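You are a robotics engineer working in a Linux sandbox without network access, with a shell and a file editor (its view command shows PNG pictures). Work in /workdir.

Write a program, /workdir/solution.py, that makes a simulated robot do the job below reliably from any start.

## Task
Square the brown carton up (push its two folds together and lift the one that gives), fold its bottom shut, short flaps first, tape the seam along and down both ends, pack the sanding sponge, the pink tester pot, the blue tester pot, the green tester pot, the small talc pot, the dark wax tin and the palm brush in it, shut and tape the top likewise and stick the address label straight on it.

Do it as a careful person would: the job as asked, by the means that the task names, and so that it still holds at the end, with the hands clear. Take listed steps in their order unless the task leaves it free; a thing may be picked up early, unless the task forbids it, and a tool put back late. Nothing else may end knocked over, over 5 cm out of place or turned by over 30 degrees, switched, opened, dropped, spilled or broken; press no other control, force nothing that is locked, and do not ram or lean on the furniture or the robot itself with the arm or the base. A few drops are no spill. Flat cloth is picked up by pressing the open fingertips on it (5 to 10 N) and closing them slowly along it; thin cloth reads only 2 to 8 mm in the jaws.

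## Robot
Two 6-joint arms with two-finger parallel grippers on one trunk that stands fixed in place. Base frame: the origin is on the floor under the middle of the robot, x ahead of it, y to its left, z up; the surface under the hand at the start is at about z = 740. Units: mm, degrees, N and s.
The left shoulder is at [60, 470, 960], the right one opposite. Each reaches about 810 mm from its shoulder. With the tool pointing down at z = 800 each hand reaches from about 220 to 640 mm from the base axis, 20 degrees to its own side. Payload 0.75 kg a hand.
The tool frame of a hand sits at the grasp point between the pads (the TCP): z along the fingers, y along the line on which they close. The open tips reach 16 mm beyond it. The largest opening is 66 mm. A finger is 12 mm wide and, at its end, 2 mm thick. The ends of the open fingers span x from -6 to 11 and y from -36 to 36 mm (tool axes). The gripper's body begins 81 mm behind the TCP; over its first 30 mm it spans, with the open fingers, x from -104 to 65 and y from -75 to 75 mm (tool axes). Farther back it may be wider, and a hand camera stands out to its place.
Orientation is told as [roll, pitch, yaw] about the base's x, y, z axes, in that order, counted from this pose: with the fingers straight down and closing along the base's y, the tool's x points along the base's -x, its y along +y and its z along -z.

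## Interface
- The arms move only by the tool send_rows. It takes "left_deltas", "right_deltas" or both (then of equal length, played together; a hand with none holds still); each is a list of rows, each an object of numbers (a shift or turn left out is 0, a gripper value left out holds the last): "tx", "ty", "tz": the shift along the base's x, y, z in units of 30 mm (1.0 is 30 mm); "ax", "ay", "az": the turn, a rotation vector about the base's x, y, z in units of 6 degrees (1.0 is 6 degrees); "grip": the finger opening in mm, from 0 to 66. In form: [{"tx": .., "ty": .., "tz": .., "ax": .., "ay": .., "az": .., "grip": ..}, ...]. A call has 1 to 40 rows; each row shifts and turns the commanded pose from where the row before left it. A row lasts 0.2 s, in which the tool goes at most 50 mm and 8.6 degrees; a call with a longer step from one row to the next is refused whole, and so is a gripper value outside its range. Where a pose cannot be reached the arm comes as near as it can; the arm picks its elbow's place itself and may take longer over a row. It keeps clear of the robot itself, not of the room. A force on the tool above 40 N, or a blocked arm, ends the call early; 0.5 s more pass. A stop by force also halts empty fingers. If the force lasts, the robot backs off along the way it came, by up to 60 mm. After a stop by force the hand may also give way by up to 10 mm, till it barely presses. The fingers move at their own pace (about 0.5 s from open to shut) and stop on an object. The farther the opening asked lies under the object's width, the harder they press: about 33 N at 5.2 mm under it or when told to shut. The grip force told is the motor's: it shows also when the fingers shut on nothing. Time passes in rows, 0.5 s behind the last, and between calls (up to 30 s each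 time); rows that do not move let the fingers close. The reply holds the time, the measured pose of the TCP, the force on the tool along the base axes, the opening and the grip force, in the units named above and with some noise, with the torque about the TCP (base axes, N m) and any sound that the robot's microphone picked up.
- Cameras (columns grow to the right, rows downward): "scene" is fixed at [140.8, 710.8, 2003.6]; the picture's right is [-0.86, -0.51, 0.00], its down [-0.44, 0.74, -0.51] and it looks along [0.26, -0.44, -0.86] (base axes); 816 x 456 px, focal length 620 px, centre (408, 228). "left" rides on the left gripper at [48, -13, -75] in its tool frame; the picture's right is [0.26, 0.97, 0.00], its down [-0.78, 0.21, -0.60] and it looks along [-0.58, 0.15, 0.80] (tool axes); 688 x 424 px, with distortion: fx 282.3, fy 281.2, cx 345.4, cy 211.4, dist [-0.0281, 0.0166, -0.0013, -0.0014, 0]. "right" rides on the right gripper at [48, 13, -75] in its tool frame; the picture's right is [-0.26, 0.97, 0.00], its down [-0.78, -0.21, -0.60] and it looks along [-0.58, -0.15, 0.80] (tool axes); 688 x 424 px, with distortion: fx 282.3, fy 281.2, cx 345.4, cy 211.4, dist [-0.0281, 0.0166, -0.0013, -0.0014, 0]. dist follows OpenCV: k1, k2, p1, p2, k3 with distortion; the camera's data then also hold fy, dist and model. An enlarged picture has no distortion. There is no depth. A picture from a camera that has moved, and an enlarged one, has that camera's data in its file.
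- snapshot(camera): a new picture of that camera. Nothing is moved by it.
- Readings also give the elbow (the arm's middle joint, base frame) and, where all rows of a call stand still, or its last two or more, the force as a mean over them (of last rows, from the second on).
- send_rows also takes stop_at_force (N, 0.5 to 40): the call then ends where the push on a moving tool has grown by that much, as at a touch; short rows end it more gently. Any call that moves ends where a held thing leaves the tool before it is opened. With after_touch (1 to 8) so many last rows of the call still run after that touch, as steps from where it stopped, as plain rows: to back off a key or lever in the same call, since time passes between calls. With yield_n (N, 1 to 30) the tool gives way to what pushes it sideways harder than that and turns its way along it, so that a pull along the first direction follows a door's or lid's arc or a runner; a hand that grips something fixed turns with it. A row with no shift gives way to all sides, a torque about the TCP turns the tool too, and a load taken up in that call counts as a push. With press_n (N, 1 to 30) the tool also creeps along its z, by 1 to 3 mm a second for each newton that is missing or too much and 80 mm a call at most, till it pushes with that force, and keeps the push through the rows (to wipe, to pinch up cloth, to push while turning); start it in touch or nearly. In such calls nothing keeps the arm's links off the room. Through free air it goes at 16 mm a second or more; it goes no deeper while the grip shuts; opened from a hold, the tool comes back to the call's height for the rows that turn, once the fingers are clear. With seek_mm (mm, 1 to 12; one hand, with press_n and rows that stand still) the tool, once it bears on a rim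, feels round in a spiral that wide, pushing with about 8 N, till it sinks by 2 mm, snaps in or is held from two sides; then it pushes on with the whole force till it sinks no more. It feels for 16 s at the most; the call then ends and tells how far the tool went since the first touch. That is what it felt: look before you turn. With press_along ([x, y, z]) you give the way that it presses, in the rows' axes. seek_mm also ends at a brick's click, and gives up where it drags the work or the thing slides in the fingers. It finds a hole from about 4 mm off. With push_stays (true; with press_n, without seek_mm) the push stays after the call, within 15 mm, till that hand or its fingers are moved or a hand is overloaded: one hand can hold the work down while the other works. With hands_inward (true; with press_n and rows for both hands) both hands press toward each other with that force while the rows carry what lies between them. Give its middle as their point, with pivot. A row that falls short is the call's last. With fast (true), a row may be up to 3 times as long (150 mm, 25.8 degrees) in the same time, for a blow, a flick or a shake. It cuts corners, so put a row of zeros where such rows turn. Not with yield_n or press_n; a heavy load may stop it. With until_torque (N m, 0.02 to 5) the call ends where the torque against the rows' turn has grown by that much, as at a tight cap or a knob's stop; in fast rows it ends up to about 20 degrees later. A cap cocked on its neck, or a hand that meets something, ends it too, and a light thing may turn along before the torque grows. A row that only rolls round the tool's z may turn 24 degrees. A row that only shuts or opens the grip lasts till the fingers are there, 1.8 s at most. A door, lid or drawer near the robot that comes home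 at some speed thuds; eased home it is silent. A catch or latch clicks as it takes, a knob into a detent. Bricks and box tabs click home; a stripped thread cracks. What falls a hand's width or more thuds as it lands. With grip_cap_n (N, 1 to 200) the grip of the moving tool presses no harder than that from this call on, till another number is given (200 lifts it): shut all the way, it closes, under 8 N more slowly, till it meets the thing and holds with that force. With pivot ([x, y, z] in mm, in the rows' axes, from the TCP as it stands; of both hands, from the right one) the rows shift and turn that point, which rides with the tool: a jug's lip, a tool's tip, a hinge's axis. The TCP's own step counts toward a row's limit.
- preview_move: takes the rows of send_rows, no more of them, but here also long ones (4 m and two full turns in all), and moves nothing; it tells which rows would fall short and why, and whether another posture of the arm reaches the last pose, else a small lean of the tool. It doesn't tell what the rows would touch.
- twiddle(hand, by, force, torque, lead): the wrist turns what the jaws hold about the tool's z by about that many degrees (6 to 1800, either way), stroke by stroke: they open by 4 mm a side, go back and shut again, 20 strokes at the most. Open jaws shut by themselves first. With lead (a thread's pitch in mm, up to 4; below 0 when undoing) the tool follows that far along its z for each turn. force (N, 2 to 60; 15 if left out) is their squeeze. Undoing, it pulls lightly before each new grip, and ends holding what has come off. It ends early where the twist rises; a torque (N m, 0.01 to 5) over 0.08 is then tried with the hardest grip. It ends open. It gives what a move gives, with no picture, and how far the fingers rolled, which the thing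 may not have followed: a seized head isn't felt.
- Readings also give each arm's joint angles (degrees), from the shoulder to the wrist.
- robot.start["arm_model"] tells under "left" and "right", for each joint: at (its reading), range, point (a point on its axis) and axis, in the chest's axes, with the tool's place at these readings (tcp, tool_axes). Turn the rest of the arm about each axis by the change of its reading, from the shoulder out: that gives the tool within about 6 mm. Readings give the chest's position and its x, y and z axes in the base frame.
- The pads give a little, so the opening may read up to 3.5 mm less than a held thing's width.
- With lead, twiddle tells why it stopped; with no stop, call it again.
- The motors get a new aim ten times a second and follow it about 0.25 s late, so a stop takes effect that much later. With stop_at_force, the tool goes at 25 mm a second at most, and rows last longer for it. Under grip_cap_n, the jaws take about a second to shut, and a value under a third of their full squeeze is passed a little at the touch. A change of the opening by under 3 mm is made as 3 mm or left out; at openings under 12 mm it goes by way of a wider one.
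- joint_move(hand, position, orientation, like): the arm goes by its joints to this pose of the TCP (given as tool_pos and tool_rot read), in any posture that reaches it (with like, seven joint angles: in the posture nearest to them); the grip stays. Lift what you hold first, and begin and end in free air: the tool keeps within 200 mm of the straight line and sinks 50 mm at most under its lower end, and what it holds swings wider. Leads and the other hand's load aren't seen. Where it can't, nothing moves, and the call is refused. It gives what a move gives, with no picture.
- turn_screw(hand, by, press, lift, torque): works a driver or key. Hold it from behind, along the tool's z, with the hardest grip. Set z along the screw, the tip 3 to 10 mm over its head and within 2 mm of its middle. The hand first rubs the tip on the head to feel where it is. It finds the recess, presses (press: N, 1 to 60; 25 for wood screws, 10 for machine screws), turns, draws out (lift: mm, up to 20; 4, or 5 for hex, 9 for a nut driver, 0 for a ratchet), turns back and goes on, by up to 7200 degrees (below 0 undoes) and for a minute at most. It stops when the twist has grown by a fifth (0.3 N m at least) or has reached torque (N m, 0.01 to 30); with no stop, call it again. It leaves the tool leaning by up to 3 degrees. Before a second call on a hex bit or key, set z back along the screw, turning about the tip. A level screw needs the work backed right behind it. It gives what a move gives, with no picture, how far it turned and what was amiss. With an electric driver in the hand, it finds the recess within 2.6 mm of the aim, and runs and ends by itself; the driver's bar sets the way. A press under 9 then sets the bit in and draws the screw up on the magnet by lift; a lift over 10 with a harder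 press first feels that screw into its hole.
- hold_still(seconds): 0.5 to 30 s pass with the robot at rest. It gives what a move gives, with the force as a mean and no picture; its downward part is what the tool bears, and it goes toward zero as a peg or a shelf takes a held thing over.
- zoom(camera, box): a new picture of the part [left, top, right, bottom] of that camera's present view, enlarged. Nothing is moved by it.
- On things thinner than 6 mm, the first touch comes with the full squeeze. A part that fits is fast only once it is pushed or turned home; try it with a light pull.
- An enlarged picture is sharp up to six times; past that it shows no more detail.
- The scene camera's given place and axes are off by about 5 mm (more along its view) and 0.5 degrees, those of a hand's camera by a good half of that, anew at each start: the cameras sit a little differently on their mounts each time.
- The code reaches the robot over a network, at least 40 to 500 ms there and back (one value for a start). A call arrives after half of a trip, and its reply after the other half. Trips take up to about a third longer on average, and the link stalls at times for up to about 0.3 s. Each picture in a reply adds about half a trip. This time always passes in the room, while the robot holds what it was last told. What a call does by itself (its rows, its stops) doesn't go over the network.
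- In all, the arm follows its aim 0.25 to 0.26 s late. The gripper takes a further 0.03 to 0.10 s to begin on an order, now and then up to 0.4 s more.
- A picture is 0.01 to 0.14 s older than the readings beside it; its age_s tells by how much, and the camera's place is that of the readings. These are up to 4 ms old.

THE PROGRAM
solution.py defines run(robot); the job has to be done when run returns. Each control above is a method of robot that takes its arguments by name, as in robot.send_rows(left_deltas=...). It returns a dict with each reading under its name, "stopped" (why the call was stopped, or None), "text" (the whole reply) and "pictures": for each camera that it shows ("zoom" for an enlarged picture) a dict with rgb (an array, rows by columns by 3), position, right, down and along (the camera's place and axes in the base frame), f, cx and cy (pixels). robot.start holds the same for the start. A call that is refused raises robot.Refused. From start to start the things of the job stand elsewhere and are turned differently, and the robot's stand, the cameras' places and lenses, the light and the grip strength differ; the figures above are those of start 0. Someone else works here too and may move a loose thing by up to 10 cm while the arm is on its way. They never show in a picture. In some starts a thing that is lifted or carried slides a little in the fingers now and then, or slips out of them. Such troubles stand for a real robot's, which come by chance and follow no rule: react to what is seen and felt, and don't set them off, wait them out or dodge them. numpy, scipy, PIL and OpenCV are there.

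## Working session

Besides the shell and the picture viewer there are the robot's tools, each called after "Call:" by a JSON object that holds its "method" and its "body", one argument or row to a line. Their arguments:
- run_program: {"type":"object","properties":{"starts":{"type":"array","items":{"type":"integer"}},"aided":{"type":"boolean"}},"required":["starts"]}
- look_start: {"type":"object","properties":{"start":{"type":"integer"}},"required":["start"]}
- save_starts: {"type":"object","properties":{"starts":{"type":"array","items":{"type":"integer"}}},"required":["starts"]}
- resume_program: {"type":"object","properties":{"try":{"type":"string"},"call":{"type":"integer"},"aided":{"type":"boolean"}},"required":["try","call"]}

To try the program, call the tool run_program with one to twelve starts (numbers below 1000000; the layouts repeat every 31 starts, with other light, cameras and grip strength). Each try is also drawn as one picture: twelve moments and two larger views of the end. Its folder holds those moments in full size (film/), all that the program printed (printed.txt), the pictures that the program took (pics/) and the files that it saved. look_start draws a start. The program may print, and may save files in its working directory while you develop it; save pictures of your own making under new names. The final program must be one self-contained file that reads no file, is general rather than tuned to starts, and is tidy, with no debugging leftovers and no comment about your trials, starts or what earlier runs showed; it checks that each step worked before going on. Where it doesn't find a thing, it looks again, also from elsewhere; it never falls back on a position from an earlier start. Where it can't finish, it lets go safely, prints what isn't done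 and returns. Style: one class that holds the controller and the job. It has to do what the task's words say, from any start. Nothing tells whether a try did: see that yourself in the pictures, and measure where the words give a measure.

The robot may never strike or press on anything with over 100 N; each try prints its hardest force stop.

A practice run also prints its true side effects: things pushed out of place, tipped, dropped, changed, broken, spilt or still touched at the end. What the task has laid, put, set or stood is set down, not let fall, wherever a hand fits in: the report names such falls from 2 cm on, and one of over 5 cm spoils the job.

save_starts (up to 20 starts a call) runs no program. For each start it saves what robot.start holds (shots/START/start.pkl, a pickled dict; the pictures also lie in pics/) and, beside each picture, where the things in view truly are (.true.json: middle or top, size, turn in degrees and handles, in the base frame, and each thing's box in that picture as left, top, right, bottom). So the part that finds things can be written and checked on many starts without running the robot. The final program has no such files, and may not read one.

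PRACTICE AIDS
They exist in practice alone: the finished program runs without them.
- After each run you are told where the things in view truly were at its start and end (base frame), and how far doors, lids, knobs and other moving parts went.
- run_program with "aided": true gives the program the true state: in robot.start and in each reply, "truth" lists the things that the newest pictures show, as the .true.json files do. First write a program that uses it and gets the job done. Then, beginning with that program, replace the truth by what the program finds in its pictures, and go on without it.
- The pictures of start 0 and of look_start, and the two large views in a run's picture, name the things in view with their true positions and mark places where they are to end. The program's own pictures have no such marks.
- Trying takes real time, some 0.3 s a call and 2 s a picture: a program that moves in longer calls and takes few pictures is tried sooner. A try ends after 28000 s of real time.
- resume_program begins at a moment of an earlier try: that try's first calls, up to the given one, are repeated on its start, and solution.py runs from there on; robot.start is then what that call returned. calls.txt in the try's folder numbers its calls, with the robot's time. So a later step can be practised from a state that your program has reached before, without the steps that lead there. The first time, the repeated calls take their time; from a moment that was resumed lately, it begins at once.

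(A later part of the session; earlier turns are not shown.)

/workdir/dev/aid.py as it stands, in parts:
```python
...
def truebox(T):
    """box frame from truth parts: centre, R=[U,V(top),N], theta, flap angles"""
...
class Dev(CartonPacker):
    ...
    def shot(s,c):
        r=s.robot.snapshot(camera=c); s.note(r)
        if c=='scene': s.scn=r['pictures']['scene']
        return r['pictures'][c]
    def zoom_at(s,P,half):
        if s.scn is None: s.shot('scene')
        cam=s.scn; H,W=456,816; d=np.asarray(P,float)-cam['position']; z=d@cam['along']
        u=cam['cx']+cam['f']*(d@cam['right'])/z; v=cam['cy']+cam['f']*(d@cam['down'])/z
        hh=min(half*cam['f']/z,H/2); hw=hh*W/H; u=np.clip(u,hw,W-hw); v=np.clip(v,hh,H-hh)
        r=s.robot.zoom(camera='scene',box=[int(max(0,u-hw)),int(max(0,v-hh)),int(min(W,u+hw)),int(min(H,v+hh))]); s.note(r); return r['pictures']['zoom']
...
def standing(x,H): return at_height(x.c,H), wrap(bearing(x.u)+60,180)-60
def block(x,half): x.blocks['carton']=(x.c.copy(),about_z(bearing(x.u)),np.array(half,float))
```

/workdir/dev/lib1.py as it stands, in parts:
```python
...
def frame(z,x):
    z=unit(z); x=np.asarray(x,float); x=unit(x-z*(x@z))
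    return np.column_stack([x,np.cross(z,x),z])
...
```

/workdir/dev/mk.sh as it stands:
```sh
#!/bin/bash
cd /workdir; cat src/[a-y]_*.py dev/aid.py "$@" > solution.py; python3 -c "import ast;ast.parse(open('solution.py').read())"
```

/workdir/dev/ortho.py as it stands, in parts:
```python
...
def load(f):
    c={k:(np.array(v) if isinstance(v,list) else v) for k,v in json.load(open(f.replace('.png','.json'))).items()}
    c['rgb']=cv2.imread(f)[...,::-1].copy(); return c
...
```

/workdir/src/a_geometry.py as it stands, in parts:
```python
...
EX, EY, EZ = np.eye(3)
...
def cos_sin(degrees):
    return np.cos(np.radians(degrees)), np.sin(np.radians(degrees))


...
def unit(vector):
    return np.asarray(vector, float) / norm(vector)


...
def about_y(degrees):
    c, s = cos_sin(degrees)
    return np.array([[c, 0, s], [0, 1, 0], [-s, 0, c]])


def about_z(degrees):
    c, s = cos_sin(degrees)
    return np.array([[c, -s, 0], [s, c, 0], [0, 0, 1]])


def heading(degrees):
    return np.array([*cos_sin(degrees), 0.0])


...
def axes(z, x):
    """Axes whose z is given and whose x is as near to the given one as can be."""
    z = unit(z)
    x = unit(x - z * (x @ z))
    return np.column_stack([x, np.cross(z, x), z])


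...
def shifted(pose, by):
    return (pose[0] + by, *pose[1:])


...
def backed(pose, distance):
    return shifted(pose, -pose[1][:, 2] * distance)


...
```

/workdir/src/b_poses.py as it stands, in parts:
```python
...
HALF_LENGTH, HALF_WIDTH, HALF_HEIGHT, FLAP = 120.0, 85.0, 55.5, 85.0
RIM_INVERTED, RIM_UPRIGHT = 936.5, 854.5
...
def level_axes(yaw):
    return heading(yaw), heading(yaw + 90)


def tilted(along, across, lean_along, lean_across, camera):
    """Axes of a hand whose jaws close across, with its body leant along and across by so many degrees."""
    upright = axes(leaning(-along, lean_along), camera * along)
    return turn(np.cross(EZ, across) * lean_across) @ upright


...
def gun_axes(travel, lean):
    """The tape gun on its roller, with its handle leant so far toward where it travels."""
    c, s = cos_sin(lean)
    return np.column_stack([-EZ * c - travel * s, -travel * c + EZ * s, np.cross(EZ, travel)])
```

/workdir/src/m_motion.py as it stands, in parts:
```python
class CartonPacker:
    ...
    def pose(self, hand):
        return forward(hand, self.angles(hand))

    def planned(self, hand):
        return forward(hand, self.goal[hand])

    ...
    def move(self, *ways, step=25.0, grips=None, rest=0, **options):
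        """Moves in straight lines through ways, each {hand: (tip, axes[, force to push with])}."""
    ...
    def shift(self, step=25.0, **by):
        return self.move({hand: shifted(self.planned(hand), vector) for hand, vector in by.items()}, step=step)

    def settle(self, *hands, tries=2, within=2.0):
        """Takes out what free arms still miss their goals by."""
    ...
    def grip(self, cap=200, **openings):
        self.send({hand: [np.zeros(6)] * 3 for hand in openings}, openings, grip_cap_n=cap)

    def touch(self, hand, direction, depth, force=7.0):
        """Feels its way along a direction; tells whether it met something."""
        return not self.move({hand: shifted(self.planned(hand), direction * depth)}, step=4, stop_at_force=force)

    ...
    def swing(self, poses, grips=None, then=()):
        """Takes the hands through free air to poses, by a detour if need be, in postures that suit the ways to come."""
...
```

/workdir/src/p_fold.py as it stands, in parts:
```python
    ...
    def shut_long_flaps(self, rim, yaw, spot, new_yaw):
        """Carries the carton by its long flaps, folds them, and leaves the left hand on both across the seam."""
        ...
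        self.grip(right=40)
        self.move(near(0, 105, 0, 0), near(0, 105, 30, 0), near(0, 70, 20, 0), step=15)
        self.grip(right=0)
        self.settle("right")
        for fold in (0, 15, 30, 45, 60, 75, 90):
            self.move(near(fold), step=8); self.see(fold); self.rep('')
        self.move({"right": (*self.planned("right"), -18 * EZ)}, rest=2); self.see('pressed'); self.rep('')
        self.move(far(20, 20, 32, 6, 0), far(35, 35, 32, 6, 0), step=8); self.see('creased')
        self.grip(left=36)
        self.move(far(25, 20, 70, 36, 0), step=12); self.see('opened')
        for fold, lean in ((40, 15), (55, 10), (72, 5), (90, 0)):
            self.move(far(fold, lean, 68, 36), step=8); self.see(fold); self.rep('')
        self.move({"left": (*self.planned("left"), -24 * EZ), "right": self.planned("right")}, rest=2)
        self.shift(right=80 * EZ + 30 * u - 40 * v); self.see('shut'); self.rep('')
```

View /workdir/tmp/m.png

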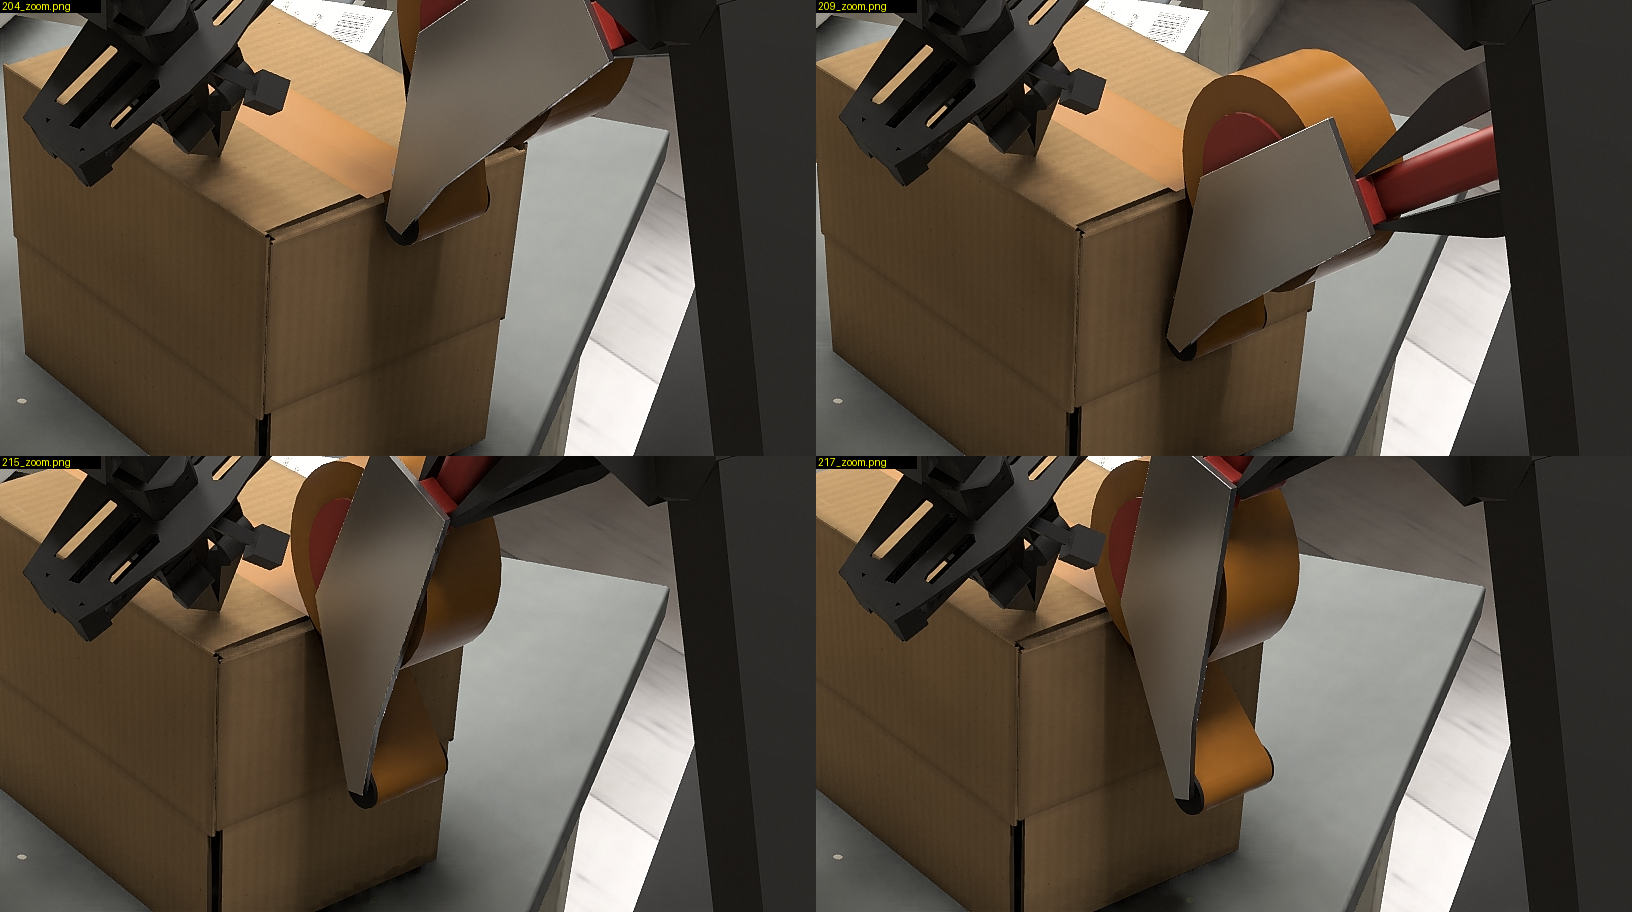

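```bash
cd /workdir && cat > tmp/u.py <<'E'
import json
exec(open('tmp/r.py').read().split('def ev')[0]); np.set_printoptions(precision=1)
c=json.load(open('runs/051_start9/pics/209_zoom.json')); u,v=level_axes(-31); T=np.array([432,0,940.])
def un(px,V):
    d=np.array(c['along'])+np.array(c['right'])*(px[0]-816-c['cx'])/c['f']+np.array(c['down'])*(px[1]-c['cy'])/c['f']; p=np.array(c['position'])
    P=p+d*((T-p)@v+V)/(d@v)-T; return np.array([P@u,P[2]])
print('corner',un((1080,232),87),un((1075,412),87))
o=un((1186,348),25); print('roller',o)
for n,px,V in [('a',(1167,338),30),('b',(1180,352),30),('c',(1222,315),30),('d',(1372,237),30),('e',(1331,119),30),('f',(1200,178),30),('rolltop',(1232,75),25),('rollleft',(1183,150),25),('hub',(1240,113),25),('hubl',(1202,165),25)]:
    p=un(px,V); r=p-o; cl,sl=cos_sin(50); print(n,p,'gun',np.array([r[0]*sl-r[1]*cl,r[0]*cl+r[1]*sl]))
E
python3 tmp/u.py
```

```text
corner [-123.1   -7.8] [-123.5 -119.1]
roller [-141.8  -92.9]
a [-131.6  -89.8] gun [5.8 8.9]
b [-142.6  -93.1] gun [-0.5 -0.6]
c [-171.9  -54.4] gun [-47.8  10.1]
d [-263.9   34.9] gun [-175.7   19.4]
e [-230.2   80.5] gun [-179.2   76. ]
f [-147.8   14.6] gun [-73.7  78.5]
rolltop [-159.3   73.3] gun [-120.2  116.1]
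rollleft [-128.7   20.5] gun [-62.9  95.3]
hub [-166.9   56.5] gun [-115.3   98.3]
hubl [-143.4   18.3] gun [-72.7  84.2]
```

```bash
cd /workdir && cat >> src/b_poses.py <<'E'


# The tape gun's frame lies in its roller: x away from the handle, y toward the roll, z up as it lies.
GUN_HOLD = (np.array([-176.0, 33.0, -22.0]), axes(np.array([np.sin(0.7), 0, -np.cos(0.7)]), EX))
GUN_WEIGHT = (4.0, np.array([-120.0, 50.0, 0.0]))
GUN_BALLS = np.array([(0, 0, 0, 28), (-50, 25, 0, 35), (-107, 60, 0, 62), (-220, 33, 0, 18), (-285, 33, 0, 18)], float)
ROLLER, ROLLER_HEIGHT = 12.5, 765.0
E
cat > src/q_tape.py <<'E'

    # ---- Taping ----

    def on_gun(self, roller, frame):
        """The right hand's pose that puts the gun it holds there."""
        return roller + frame @ self.gun_hold[0], frame @ self.gun_hold[1]

    def roller(self):
        tip, tool = self.pose("right")
        return tip + tool @ self.lever["right"]

    def hold_gun(self, hold):
        self.gun_hold = place, frame = hold
        self.lever["right"] = -frame.T @ place
        self.load["right"] = (GUN_WEIGHT[0], frame.T @ (GUN_WEIGHT[1] - place))
        self.carried["right"] = [np.column_stack([(GUN_BALLS[:, :3] - place) @ frame, GUN_BALLS[:, 3]])]

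    def take_gun(self, roller, yaw):
        """Takes the gun by its handle, as near to the roll as the fingers go."""
        self.gun_hold = GUN_HOLD
        along = heading(yaw)
        grasp = self.on_gun(roller, about_z(yaw))
        self.swing({"right": shifted(backed(grasp, 70), 60 * EZ)}, {"right": 50})
        self.move({"right": backed(grasp, 60)}, {"right": shifted(grasp, 9 * EZ - 6 * along)}, step=12)
        self.settle("right")
        self.touch("right", -EZ, 25)
        self.shift(right=3 * EZ)
        self.touch("right", along, 16)
        self.shift(right=-3 * along)
        self.grip(right=0); self.look('gripped', cam='right')
        self.gun_rest = self.pose("right")
        self.hold_gun(GUN_HOLD)
        self.shift(right=170 * EZ - 30 * EY)

    def return_gun(self):
        above = shifted(self.gun_rest, 170 * EZ - 30 * EY)
        self.move({"right": above}, {"right": shifted(self.gun_rest, 35 * EZ)})
        self.settle("right")
        self.touch("right", -EZ, 50)
        self.lever["right"], self.load["right"], self.carried["right"] = np.zeros(3), None, []
        self.move({"right": self.planned("right")})
        self.grip(right=50)
        self.move({"right": backed(self.planned("right"), 70)}, step=12)
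        self.shift(right=100 * EZ)

    def tape(self, top, yaw):
        """Runs the gun up the far end, along the seam and down the near end, and cuts."""
        u, v = level_axes(yaw)
        wall = HALF_LENGTH + 2 + ROLLER

        def at(along, up, lean, inward=0.0, down=0.0, aside=0.0):
            return {"right": (*self.on_gun(top + along * u + aside * v + up * EZ, gun_axes(-u, lean)), inward * u - down * EZ)}

        self.move(at(wall + 36, -20, 10, aside=-130), at(wall + 36, -50, 10))
        self.settle("right")
        self.gauge_gun(top, yaw)
        self.move(at(wall + 20, -60, 10))
        self.settle("right")
        self.move(at(wall, -60, 10), at(wall, -60, 10, -4), step=6, rest=3); self.look('press')
        self.move(at(wall, -30, 10, -4), at(wall, 0, 10, -4), step=6); self.look('up', cam='left')
        self.move(at(wall - 3, 14, 10, -3), at(wall - 10, 21, 10, -2, 1), step=4); self.look('edge', cam='left')
        self.move(at(wall - 18, 18, 10, -1, 5), step=4); self.look('on', cam='left')
        self.move(at(wall - 24, 13, 10, -1, 10), step=4); self.look('on', cam='left')
        self.move(at(50, ROLLER, 10, -1, 10), step=8, rest=2); self.look('50')
        steady = (top + 60 * v + 10 * u, tilted(-u, v, 20, 35, 1))
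        self.move({"left": self.planned("left")})
        self.shift(left=25 * EZ)
        self.move({"left": shifted(steady, 20 * EZ - 30 * u)}, grips={"left": 0})
        self.move({"left": shifted(steady, 20 * EZ)}, {"left": steady}, {"left": (*steady, -20 * EZ)}, step=6, rest=2)
        self.move(at(0, ROLLER, 20, -1, 9), at(-95, ROLLER, 50, -1, 8), step=8, rest=2); self.look(-95)
        last = self.roller()
        for along in range(-99, -160, -4):
            self.move(at(along, ROLLER, 50, -1, 6), step=8)
            if self.roller()[2] < last[2] - 4:
                break
            last = self.roller()
        end, level = (last - top) @ u - 8, last[2] - top[2] - ROLLER; self.look(('corner', end, level), top - u * 130 - EZ * 30, 120)
        self.move(at(end, level - 5, 50), at(end, level - 14, 50, 3), at(end, level - 25, 50, 4), step=4, rest=2); self.look('below', top - u * 130 - EZ * 30, 120)
        self.move(at(end, level - 54, 50, 4), step=5, rest=2); self.look('down', top - u * 130 - EZ * 30, 120)
        for out, lean in ((0, 42), (-3, 34), (-7, 26), (-12, 18), (-18, 10), (-24, 0)):
            self.move(at(end + out, level - 54, lean, 3), step=5, rest=2); self.look(lean, top - u * 130 - EZ * 30, 120)
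        self.move(at(end - 50, level - 50, 5), at(end - 50, 50, 10)); self.look('off', top - u * 130 - EZ * 30, 120)
        self.move({"left": self.planned("left")})
        self.shift(left=100 * EZ + 120 * v)
        self.move(at(-60, 60, 10, aside=-60), at(wall, 40, 10, aside=-130))
E
cat > dev/gun.py <<'E'
class GunDev(Dev):
    def look(x,tag,P=None,half=200,cam=None):
        x.shot(cam) if cam else x.zoom_at(x.c+EZ*60 if P is None else P,half); t=x.fresh.get('red tape gun',{})
        tip,R=x.pose('right'); G=R@x.gun_hold[1].T; P=tip-G@x.gun_hold[0]; b=truebox(x.fresh)
        u,v=level_axes(x.yaw); B=np.column_stack([u,v,EZ]); tp,Rp=x.planned('right'); Pp=tp-Rp@x.gun_hold[1].T@x.gun_hold[0]
        print(tag,'t',x.reading['time_s'],'roller',(P-x.top)@B,'err',(P-Pp)@B,'F',(x.reading['right_contact_force']@B).round(),
              *(['c',G.T@(np.array(t['centre'])-P)] if t else []),*([b[0].round(),*[round(v) for k,v in b[3].items() if k in('fb','bb','ft','bt')]] if b else []))
        return t,G
    def gauge_gun(x,top,yaw):
        t,G=x.look('gauge',top+heading(yaw)*175+EZ*50); tip,R=x.pose('right')
        if t:
            G2=G@about_y(t['tilt']-np.degrees(np.arccos(G[2,2]))); P2=np.array(t['centre'])-G2@[-141,50,0]
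            x.hold_gun((G2.T@(tip-P2),G2.T@R))
E
cat > dev/e.py <<'E'
def run(robot):
    x=GunDev(robot,1500); x.see('start'); block(x,(125,90,140)); H=RIM_INVERTED
    see,rep=x.see,x.rep; x.see=x.rep=lambda *a,**k:None
    x.shut_long_flaps(*standing(x,H),np.array([410,-40,H]),-33); x.see=see; x.see('shut')
    x.top,x.yaw=standing(x,940.); block(x,(125,90,100)); x.blocks['carton'][0][2]=840
    x.take_gun(np.array([463,-226,765.])-about_z(2)@[-141,50,0],2)
    x.tape(x.top,x.yaw); x.return_gun(); x.see('end')
    u,v=level_axes(x.yaw); x.swing({'right':(x.top+u*190-v*110-EZ*0,axes(unit(v-u*.2-EZ*.9),-v))},{'right':66}); x.shot('right')
E
sed -i 's/far(fold, lean, 68, 36)/far(fold, lean, 71, 28)/' src/p_fold.py; sed -i 's/self.grip(left=36)/self.grip(left=28)/; s/far(25, 20, 70, 36, 0)/far(25, 20, 70, 28, 0)/' src/p_fold.py
dev/mk.sh dev/gun.py dev/e.py
```

```text
(no output)
```

Call:
{"method": "resume_program", "body": {
  "try": "041_start9",
  "call": 72,
  "aided": true
}}

```text
start 9: the program ran to its end; ended at 312 s after 110 calls; force stops 1, the hardest at 40 N; side effects: none; picture: runs/052_start9/film.png
truly, at the start (base frame, mm): brown carton middle [427.0, 141.0, 742.0], turned -87.0 degrees; sanding sponge middle [427.0, 377.0, 752.0], turned 69.0 degrees; brown carton inside top [377.0, 139.0, 828.0], turned -87.0 degrees; pink tester pot middle [332.0, 340.0, 762.0], turned -96.0 degrees; blue tester pot middle [435.0, 478.0, 762.0], turned 137.0 degrees; green tester pot middle [331.0, 558.0, 762.0], turned 155.0 degrees; small talc pot middle [517.0, 519.0, 762.0], turned -69.0 degrees; dark wax tin middle [302.0, 414.0, 753.0], turned -56.0 degrees; palm brush middle [270.0, 278.0, 761.0], turned 70.0 degrees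; address label middle [518.0, -369.0, 815.0], turned -87.0 degrees; brown carton back bottom flap middle [337.0, -34.0, 752.0], turned to 0.0 degrees (shut 90.0, open 0.0); brown carton front bottom flap middle [328.0, 136.0, 742.0], turned to 0.0 degrees (shut 90.0, open 0.0); brown carton left bottom flap middle [330.0, 171.0, 749.0], turned to 0.0 degrees (shut 90.0, open 0.0); brown carton back wall middle [436.0, -28.0, 752.0], turned to 178.0 degrees (shut 90.0, open 0.0); brown carton left wall middle [425.0, 176.0, 749.0], turned to 2.0 degrees (shut 90.0, open 0.0); brown carton back top flap middle [534.0, -23.0, 752.0], turned to 0.0 degrees (shut 90.0, open 0.0)
truly, at the end (base frame, mm): brown carton middle [378.0, -105.0, 881.0], turned -34.0 degrees; sanding sponge middle [429.0, 385.0, 752.0], turned 67.0 degrees; brown carton inside top [426.0, -33.0, 931.0], turned -34.0 degrees; pink tester pot middle [332.0, 340.0, 762.0], turned -96.0 degrees; blue tester pot middle [435.0, 478.0, 762.0], turned 137.0 degrees; green tester pot middle [331.0, 558.0, 762.0], turned 155.0 degrees; small talc pot middle [517.0, 519.0, 762.0], turned -69.0 degrees; dark wax tin middle [302.0, 414.0, 753.0], turned -56.0 degrees; palm brush middle [270.0, 278.0, 761.0], turned 70.0 degrees; brown carton right wall middle [529.0, -102.0, 881.0], turned to 88.1 degrees (shut 90.0, open 0.0); brown carton right bottom flap middle [494.0, -77.0, 933.0], turned to 90.1 degrees (shut 90.0, open 0.0); red tape gun middle [474.0, -234.0, 769.0], turned -1.0 degrees; brown carton back bottom flap middle [454.0, 0.0, 938.0], turned to 89.4 degrees (shut 90.0, open 0.0); brown carton front bottom flap middle [402.0, -69.0, 938.0], turned to 89.2 degrees (shut 90.0, open 0.0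); brown carton right top flap middle [529.0, -101.0, 787.0], turned to 1.2 degrees (shut 90.0, open 0.0); label feeder middle [544.0, -368.0, 777.0], turned -87.0 degrees
truly, parts that move: brown carton back bottom flap turns from 90 (shut) to 0 (open) degrees: 0 at the start, 0 to 89.4 on the way, 89.4 at the end; brown carton front bottom flap turns from 90 (shut) to 0 (open) degrees: 0 at the start, -1.4 to 90.4 on the way, 89.2 at the end; brown carton left bottom flap turns from 90 (shut) to 0 (open) degrees: 0 at the start, 0 to 92.7 on the way, 92.5 at the end; brown carton back wall turns from 90 (shut) to 0 (open) degrees: 178 at the start, 91.4 to 178 on the way, 91.9 at the end; brown carton left wall turns from 90 (shut) to 0 (open) degrees: 2 at the start, 2 to 88.6 on the way, 88.1 at the end; brown carton back top flap turns from 90 (shut) to 0 (open) degrees: 0 at the start, 0 to 0 on the way, 0 at the end; brown carton right bottom flap turns from 90 (shut) to 0 (open) degrees: 90.2 at the start, 90.1 to 90.8 on the way, 90.1 at the end; brown carton right wall turns from 90 (shut) to 0 (open) degrees: 88.3 at the start, 87.7 to 88.3 on the way, 88.1 at the end
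.9   51.8   -1.4] [426. -35. 881.] 88 86
press t 222.2 roller [140.4  -1.8 -57.6] err [ 5.9 -1.8  2.4] F [11. 14. -3.] c [-140.5   50.7   -0.5] [426. -35. 881.] 88 85
up t 225.5 roller [133.6   1.   10.1] err [-0.9  1.  10.1] F [ -3. -14. -10.] c [-139.7   51.4    0.7] [426. -35. 881.] 87 85
edge t 227.8 roller [114.2   4.3  28. ] err [-10.3   4.3   7. ] F [ -3. -10. -11.] c [-140.6   51.     0.7] [426. -35. 881.] 87 85
on t 229.2 roller [113.4   0.8  15.6] err [-3.1  0.8 -2.4] F [ 7. 17.  5.] c [-139.8   51.3    0.1] [426. -35. 881.] 87 87
  ~ 230.5 heard: rip
on t 230.5 roller [111.8   0.4  12.7] err [ 1.3  0.4 -0.3] F [ 6. 13.  8.] c [-140.5   51.2    0.3] [427. -34. 881.] 89 89
  ~ 233.4 heard: rip, rip
50 t 233.4 roller [51.5 -0.7 12.6] err [ 1.5 -0.7  0.1] F [ 4. 12.  8.] c [-140.1   52.3    0.8] [427. -34. 881.] 89 89
  ~ 250.9 heard: rip, rip, rip, rip, rip
-95 t 250.9 roller [-97.5  -3.4  11.8] err [-2.5 -3.4 -0.7] F [ 7. -9. -3.] c [-135.6   55.3    0.5] [428. -34. 881.] 89 89
('corner', np.float64(-135.52436103164405), np.float64(-0.7634834345404897)) t 257.9 roller [-136.2   -3.3    5.2] err [-9.2 -3.3 -7.3] F [  9. -14.  -8.] c [-135.8   55.1   -0.1] [428. -34. 881.] 89 89
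  ~ 261.6 heard: rip
below t 261.6 roller [-139.4    2.7  -19. ] err [-3.9  2.7  6.7] F [-6.  1.  0.] c [-135.6   54.8   -0.7] [428. -34. 881.] 89 89
down t 264.0 roller [-138.7    2.4  -46.9] err [-3.1  2.4  7.9] F [-5. -0. -0.] c [-136.5   55.1   -0.3] [428. -34. 881.] 89 89
  ~ 266.5 heard: snap
42 t 266.5 roller [-138.6    2.5  -53.7] err [-3.1  2.5  1.1] F [-14.  16.  -4.] c [-137.    56.    -0.1] [428. -34. 881.] 89 89
34 t 268.8 roller [-141.7    2.2  -52.1] err [-3.1  2.2  2.7] F [-7.  9. -7.] c [-137.3   55.6   -0.2] [428. -34. 881.] 89 89
26 t 271.0 roller [-144.5    3.5  -47.4] err [-2.   3.5  7.4] F [-12.  13.  -0.] c [-137.8   56.3   -0. ] [428. -34. 881.] 89 89
18 t 273.3 roller [-149.9    4.6  -43.3] err [-2.4  4.6 11.5] F [-10.  14.   1.] c [-138.8   56.    -0.4] [428. -34. 881.] 89 89
10 t 275.4 roller [-155.4    5.8  -39.4] err [-1.9  5.8 15.3] F [-8. 12.  2.] c [-140.1   55.7    1.1] [428. -34. 881.] 89 89
0 t 277.8 roller [-160.3    6.7  -33. ] err [-0.7  6.7 21.7] F [-5. 11.  4.] c [-140.7   54.4    1.4] [428. -34. 881.] 89 89
off t 280.1 roller [-181.4    0.8   59.3] err [4.1 0.8 9.3] F [  4. -14. -12.] c [-140.    55.5    0.7] [428. -34. 881.] 89 89
 >> end [428. -35. 881.] yaw -34 V- tilt 0 th 88 fb89 ft2 bb89 rb90 gun [474.0, -234.0, 769.0] y-1.0 t0
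```

```bash
cd /workdir; ls; ls src dev; wc -l src/* dev/*; ls runs | tail -5; cat runs/052_start9/printed.txt | tail -60; ls runs/052_start9/pics | tail -30
```

```text
dev
pics
runs
shots
solution.py
src
start0
tmp
dev:
L.py
aid.py
an1.py
an2.py
cal1.py
cal2.py
e.py
e1.py
fake.py
gun.py
kin.py
lay.py
lib0.py
lib1.py
mk.sh
mont.py
ops.py
ortho.py
sq.py

src:
a_geometry.py
b_poses.py
m_motion.py
p_fold.py
q_tape.py
  176 src/a_geometry.py
   87 src/b_poses.py
  173 src/m_motion.py
  149 src/p_fold.py
   85 src/q_tape.py
    1 dev/L.py
   65 dev/aid.py
   26 dev/an1.py
   32 dev/an2.py
   13 dev/cal1.py
   56 dev/cal2.py
    8 dev/e.py
   28 dev/e1.py
   18 dev/fake.py
   13 dev/gun.py
   39 dev/kin.py
   29 dev/lay.py
   62 dev/lib0.py
  167 dev/lib1.py
    2 dev/mk.sh
   21 dev/mont.py
   85 dev/ops.py
   14 dev/ortho.py
   51 dev/sq.py
 1400 total
048_start9
049_start9
050_start9
051_start9
052_start9
 >> start [363.  -5. 881.] yaw -89 V- tilt 0 th 88 fb-1 bb-0 lb93 rb90 
 >> shut [426. -35. 880.] yaw -33 V- tilt 0 th 88 fb90 bb88 lb92 rb91 
gripped t 208.3 roller [ 279.  -106.3 -174.6] err [-1.9 -4.9 -3.1] F [ 2.  7. -2.] c [-130.5   46.1    3.9] [426. -35. 881.] 89 87
gauge t 217.2 roller [169.9  -2.4 -50.6] err [-0.6 -2.4 -0.6] F [ -5. -11.  -8.] c [-135.9   51.8   -1.4] [426. -35. 881.] 88 86
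press t 222.2 roller [140.4  -1.8 -57.6] err [ 5.9 -1.8  2.4] F [11. 14. -3.] c [-140.5   50.7   -0.5] [426. -35. 881.] 88 85
up t 225.5 roller [133.6   1.   10.1] err [-0.9  1.  10.1] F [ -3. -14. -10.] c [-139.7   51.4    0.7] [426. -35. 881.] 87 85
edge t 227.8 roller [114.2   4.3  28. ] err [-10.3   4.3   7. ] F [ -3. -10. -11.] c [-140.6   51.     0.7] [426. -35. 881.] 87 85
on t 229.2 roller [113.4   0.8  15.6] err [-3.1  0.8 -2.4] F [ 7. 17.  5.] c [-139.8   51.3    0.1] [426. -35. 881.] 87 87
  ~ 230.5 heard: rip
on t 230.5 roller [111.8   0.4  12.7] err [ 1.3  0.4 -0.3] F [ 6. 13.  8.] c [-140.5   51.2    0.3] [427. -34. 881.] 89 89
  ~ 233.4 heard: rip, rip
50 t 233.4 roller [51.5 -0.7 12.6] err [ 1.5 -0.7  0.1] F [ 4. 12.  8.] c [-140.1   52.3    0.8] [427. -34. 881.] 89 89
  ~ 250.9 heard: rip, rip, rip, rip, rip
-95 t 250.9 roller [-97.5  -3.4  11.8] err [-2.5 -3.4 -0.7] F [ 7. -9. -3.] c [-135.6   55.3    0.5] [428. -34. 881.] 89 89
('corner', np.float64(-135.52436103164405), np.float64(-0.7634834345404897)) t 257.9 roller [-136.2   -3.3    5.2] err [-9.2 -3.3 -7.3] F [  9. -14.  -8.] c [-135.8   55.1   -0.1] [428. -34. 881.] 89 89
  ~ 261.6 heard: rip
below t 261.6 roller [-139.4    2.7  -19. ] err [-3.9  2.7  6.7] F [-6.  1.  0.] c [-135.6   54.8   -0.7] [428. -34. 881.] 89 89
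down t 264.0 roller [-138.7    2.4  -46.9] err [-3.1  2.4  7.9] F [-5. -0. -0.] c [-136.5   55.1   -0.3] [428. -34. 881.] 89 89
  ~ 266.5 heard: snap
42 t 266.5 roller [-138.6    2.5  -53.7] err [-3.1  2.5  1.1] F [-14.  16.  -4.] c [-137.    56.    -0.1] [428. -34. 881.] 89 89
34 t 268.8 roller [-141.7    2.2  -52.1] err [-3.1  2.2  2.7] F [-7.  9. -7.] c [-137.3   55.6   -0.2] [428. -34. 881.] 89 89
26 t 271.0 roller [-144.5    3.5  -47.4] err [-2.   3.5  7.4] F [-12.  13.  -0.] c [-137.8   56.3   -0. ] [428. -34. 881.] 89 89
18 t 273.3 roller [-149.9    4.6  -43.3] err [-2.4  4.6 11.5] F [-10.  14.   1.] c [-138.8   56.    -0.4] [428. -34. 881.] 89 89
10 t 275.4 roller [-155.4    5.8  -39.4] err [-1.9  5.8 15.3] F [-8. 12.  2.] c [-140.1   55.7    1.1] [428. -34. 881.] 89 89
0 t 277.8 roller [-160.3    6.7  -33. ] err [-0.7  6.7 21.7] F [-5. 11.  4.] c [-140.7   54.4    1.4] [428. -34. 881.] 89 89
off t 280.1 roller [-181.4    0.8   59.3] err [4.1 0.8 9.3] F [  4. -14. -12.] c [-140.    55.5    0.7] [428. -34. 881.] 89 89
 >> end [428. -35. 881.] yaw -34 V- tilt 0 th 88 fb89 ft2 bb89 rb90 gun [474.0, -234.0, 769.0] y-1.0 t0
162_left.json
162_left.png
164_zoom.json
164_zoom.png
171_zoom.json
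171_zoom.png
181_zoom.json
181_zoom.png
183_zoom.json
183_zoom.png
185_zoom.json
185_zoom.png
187_zoom.json
187_zoom.png
189_zoom.json
189_zoom.png
192_zoom.json
192_zoom.png
194_zoom.json
194_zoom.png
196_zoom.json
196_zoom.png
198_zoom.json
198_zoom.png
200_zoom.json
200_zoom.png
213_zoom.json
213_zoom.png
217_right.json
217_right.png
```

```bash
cd /workdir; cat src/a_geometry.py src/b_poses.py
```

```text
"""Squares up a flat carton, tapes its bottom, packs it, tapes its top and labels it.

Units are mm, degrees and N, in the base frame. A hand's pose is (fingertip position, axes).
The carton's frame lies in its middle: u along the seam, v across it, w from bottom to top.
"""
import cv2
import numpy as np
from scipy.spatial.transform import Rotation

EX, EY, EZ = np.eye(3)
HANDS = ("left", "right")
SIDE = {"left": -1.0, "right": 1.0}
OTHER = {"left": "right", "right": "left"}
DOWN = np.diag([-1.0, 1.0, -1.0])
TABLE = 740.0

# The arms: sizes, joint ranges, and how the soft joints sag, stick and give (degrees, N m/rad).
SHOULDER = {"left": np.array([60.0, 470.0, 960.0]), "right": np.array([60.0, -470.0, 960.0])}
UPPER_ARM, FOREARM, HAND, TIP, CRANK = 305.9, 300.0, 216.0, 16.0, 11.25
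LOWEST = np.array([-175.0, -104.0, 20.0, -175.0, -105.0, -175.0])
HIGHEST = np.array([175.0, 70.0, 178.0, 175.0, 126.0, 175.0])
SAG = np.array([0.0, -0.9, -0.55, 0.0, 0.13, 0.05])
PLAY = np.array([0.11, 0.66, 0.44, 0.2, 0.24, 0.26])
STIFFNESS = np.array([80.0, 235.0, 280.0, 60.0, 200.0, 40.0])


def cos_sin(degrees):
    return np.cos(np.radians(degrees)), np.sin(np.radians(degrees))


def norm(vector):
    return float(np.linalg.norm(vector))


def unit(vector):
    return np.asarray(vector, float) / norm(vector)


def wrap(degrees, period=360.0):
    return (degrees + period / 2) % period - period / 2


def turn(vector):
    """The rotation with this rotation vector (degrees)."""
    return cv2.Rodrigues(np.radians(np.asarray(vector, float)))[0]


def turn_vector(rotation):
    return np.degrees(Rotation.from_matrix(rotation).as_rotvec())


def about_y(degrees):
    c, s = cos_sin(degrees)
    return np.array([[c, 0, s], [0, 1, 0], [-s, 0, c]])


def about_z(degrees):
    c, s = cos_sin(degrees)
    return np.array([[c, -s, 0], [s, c, 0], [0, 0, 1]])


def heading(degrees):
    return np.array([*cos_sin(degrees), 0.0])


def bearing(vector):
    return float(np.degrees(np.arctan2(vector[1], vector[0])))


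def at_height(point, z):
    return np.array([point[0], point[1], z], float)


def axes(z, x):
    """Axes whose z is given and whose x is as near to the given one as can be."""
    z = unit(z)
    x = unit(x - z * (x @ z))
    return np.column_stack([x, np.cross(z, x), z])


def leaning(toward, degrees):
    """Fingers that point down and, by so many degrees, toward a level direction."""
    c, s = cos_sin(degrees)
    return -EZ * c + toward * s


def shifted(pose, by):
    return (pose[0] + by, *pose[1:])


def shifted_way(way, by):
    return {hand: shifted(pose, by) for hand, pose in way.items()}


def backed(pose, distance):
    return shifted(pose, -pose[1][:, 2] * distance)


def chain(hand, q):
    """Fingertip, tool axes, elbow, wrist and the six joint axes at the angles q."""
    s = SIDE[hand]
    base = about_z(s * q[0])
    elbow = SHOULDER[hand] + base @ about_y(q[1] + CRANK)[:, 2] * UPPER_ARM
    forearm = base @ about_y(q[1] + q[2])
    wrist = elbow + forearm[:, 2] * FOREARM
    rolled = forearm @ about_z(s * q[3])
    tool = rolled @ about_y(q[4]) @ about_z(s * q[5])
    joints = np.array([s * EZ, base[:, 1], base[:, 1], s * forearm[:, 2], rolled[:, 1], s * tool[:, 2]])
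    return wrist + tool[:, 2] * HAND, tool, elbow, wrist, joints


def forward(hand, q):
    return chain(hand, q)[:2]


def joint_torques(hand, q, force, point=None):
    """What the joints bear (N m) when the tool pushes with this force at its tip or at a point."""
    tip, _, elbow, wrist, joints = chain(hand, q)
    levers = (tip if point is None else point) - np.array([SHOULDER[hand]] * 2 + [elbow] + [wrist] * 3)
    return np.sum(joints * np.cross(levers, force), axis=1) / 1000


def postures(hand, pose):
    """The two sets of joint angles for a pose; out of reach, those of the stretched arm."""
    s = SIDE[hand]
    wrist = pose[0] - pose[1][:, 2] * HAND - SHOULDER[hand]
    swivel = bearing(wrist)
    bend = np.arccos(np.clip((wrist @ wrist - UPPER_ARM**2 - FOREARM**2) / (2 * UPPER_ARM * FOREARM), -1, 0.995))
    lift = np.arctan2(norm(wrist[:2]), wrist[2]) - np.arctan2(FOREARM * np.sin(bend), UPPER_ARM + FOREARM * np.cos(bend))
    lift, bend = np.degrees(lift), np.degrees(bend)
    rest = (about_z(swivel) @ about_y(lift + bend)).T @ pose[1]
    pitch = np.degrees(np.arccos(np.clip(rest[2, 2], -1, 1)))
    roll, spin = bearing(rest[:, 2]), bearing([-rest[2, 0], rest[2, 1]])
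    arm = [s * swivel, lift - CRANK, bend + CRANK]
    return [np.array(arm + [s * roll, pitch, s * spin]),
            np.array(arm + [wrap(s * roll + 180), -pitch, wrap(s * spin + 180)])]


def inverse(hand, pose, near):
    """The joint angles for a pose that lie nearest to the given ones."""
    both = postures(hand, pose)
    for q in both:
        q[[3, 5]] = near[[3, 5]] + wrap(q[[3, 5]] - near[[3, 5]])
    return min(both, key=lambda q: np.abs(q - near).sum())


def margin(q):
    """Degrees to the nearest end of a joint's range."""
    return float(np.minimum(q - LOWEST, HIGHEST - q).min())


def reach(hand, pose):
    return max(margin(q) for q in postures(hand, pose))


def between(a, b, share):
    """The pose (with its force) part of the way from a to b."""
    return (a[0] + (b[0] - a[0]) * share, turn(turn_vector(b[1] @ a[1].T) * share) @ a[1], a[2] + (b[2] - a[2]) * share)


def margin_along(hand, q, poses):
    """The least margin on the straight way through poses, begun at the angles q."""
    least = margin(q)
    for a, b in zip(poses, poses[1:]):
        for share in (0.25, 0.5, 0.75, 1.0):
            q = inverse(hand, between((*a[:2], 0.0), (*b[:2], 0.0), share), q)
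            least = min(least, margin(q))
    return least


def row_between(a, b):
    """The row that takes the command from one fingertip pose to another."""
    shift = ((b[0] - b[1][:, 2] * TIP) - (a[0] - a[1][:, 2] * TIP)) / 30
    spin = turn_vector(b[1] @ a[1].T) / 6
    return np.concatenate([shift, spin])



# The carton: half its length and width, its flaps, and the height of its rim bottom up and upright.
HALF_LENGTH, HALF_WIDTH, HALF_HEIGHT, FLAP = 120.0, 85.0, 55.5, 85.0
RIM_INVERTED, RIM_UPRIGHT = 936.5, 854.5

# Balls that cover a hand (x, y, z from the fingertip, radius), and the robot's deck as a block.
HAND_BALLS = np.array([(0, -33, -6, 6), (0, 33, -6, 6), (0, -38, -40, 13), (0, 38, -40, 13), (0, -40, -75, 20), (0, 40, -75, 20),
                       (0, -55, -112, 22), (0, 55, -112, 22), (0, 0, -115, 28), (52, 0, -100, 24), (-72, 0, -138, 32),
                       (0, 0, -165, 45), (0, 0, -216, 45)], float)
DECK = (np.array([-135.0, 0.0, 593.0]), np.eye(3), np.array([300.0, 800.0, 300.0]))


def arm_balls(hand, q, carried=()):
    """Centres and radii of balls that cover forearm, hand and what it carries."""
    tip, tool, elbow, wrist, _ = chain(hand, q)
    balls = np.vstack([HAND_BALLS, *carried])
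    forearm = [wrist + (elbow - wrist) * share for share in (0.2, 0.4, 0.6, 0.8, 1.0)]
    return np.vstack([tip + balls[:, :3] @ tool.T, forearm]), np.concatenate([balls[:, 3], [40.0] * 5])


def block_distance(points, block):
    centre, frame, half = block
    beyond = np.abs((points - centre) @ frame) - half
    return np.linalg.norm(np.maximum(beyond, 0), axis=1) + np.minimum(beyond.max(axis=1), 0)


def level_axes(yaw):
    return heading(yaw), heading(yaw + 90)


def tilted(along, across, lean_along, lean_across, camera):
    """Axes of a hand whose jaws close across, with its body leant along and across by so many degrees."""
    upright = axes(leaning(-along, lean_along), camera * along)
    return turn(np.cross(EZ, across) * lean_across) @ upright


def stand_grip(centre, yaw, tipped, tilt=32.0, splay=0.0, back=0.0, depth=36.0):
    """Both hands on the short flaps that face the robot, the lying carton being tipped up so far."""
    u, v = level_axes(yaw)
    body = turn(-u * tipped)
    fingers = leaning(v, 90 - tilt)
    poses = {}
    for hand in HANDS:
        flap = about_z(SIDE[hand] * splay)
        tip = SIDE[hand] * 122 * u - 52 * v + 5 * EZ + flap @ (-(FLAP - depth) * v - fingers * back)
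        poses[hand] = (centre + body @ tip, body @ flap @ axes(fingers, -EZ))
    return poses


def short_flap_grip(rim, yaw, hand, fold, lean, radius=50.0):
    """A hand that holds the short flap on its side from above, folded inward so far."""
    u, v = level_axes(yaw)
    flap = turn(-v * SIDE[hand] * fold)
    hinge = rim + SIDE[hand] * HALF_LENGTH * u - 3.5 * EZ
    return hinge + flap @ (EZ * radius + SIDE[hand] * 2 * u), flap @ axes(leaning(-v, lean), -v)


def on_flap(hinge, inward, fold, radius, off=5.0):
    """The point so far off the outer face of a flap."""
    c, s = cos_sin(fold)
    return hinge + inward * (radius * s - off * c) + EZ * (radius * c + off * s)


def flap_force(inward, fold, radius):
    """The push that folds a long flap so far."""
    c, s = cos_sin(fold)
    return (inward * c - EZ * s) * (100 + 7.5 * fold) / radius


def by_finger(point, frame, outward, opening=66.0):
    """The pose at which the fingertip that lies toward outward is at the point."""
    across = frame[:, 1] * np.sign(frame[:, 1] @ outward)
    return point - across * opening / 2, frame


def gun_axes(travel, lean):
    """The tape gun on its roller, with its handle leant so far toward where it travels."""
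    c, s = cos_sin(lean)
    return np.column_stack([-EZ * c - travel * s, -travel * c + EZ * s, np.cross(EZ, travel)])


# The tape gun's frame lies in its roller: x away from the handle, y toward the roll, z up as it lies.
GUN_HOLD = (np.array([-176.0, 33.0, -22.0]), axes(np.array([np.sin(0.7), 0, -np.cos(0.7)]), EX))
GUN_WEIGHT = (4.0, np.array([-120.0, 50.0, 0.0]))
GUN_BALLS = np.array([(0, 0, 0, 28), (-50, 25, 0, 35), (-107, 60, 0, 62), (-220, 33, 0, 18), (-285, 33, 0, 18)], float)
ROLLER, ROLLER_HEIGHT = 12.5, 765.0
```

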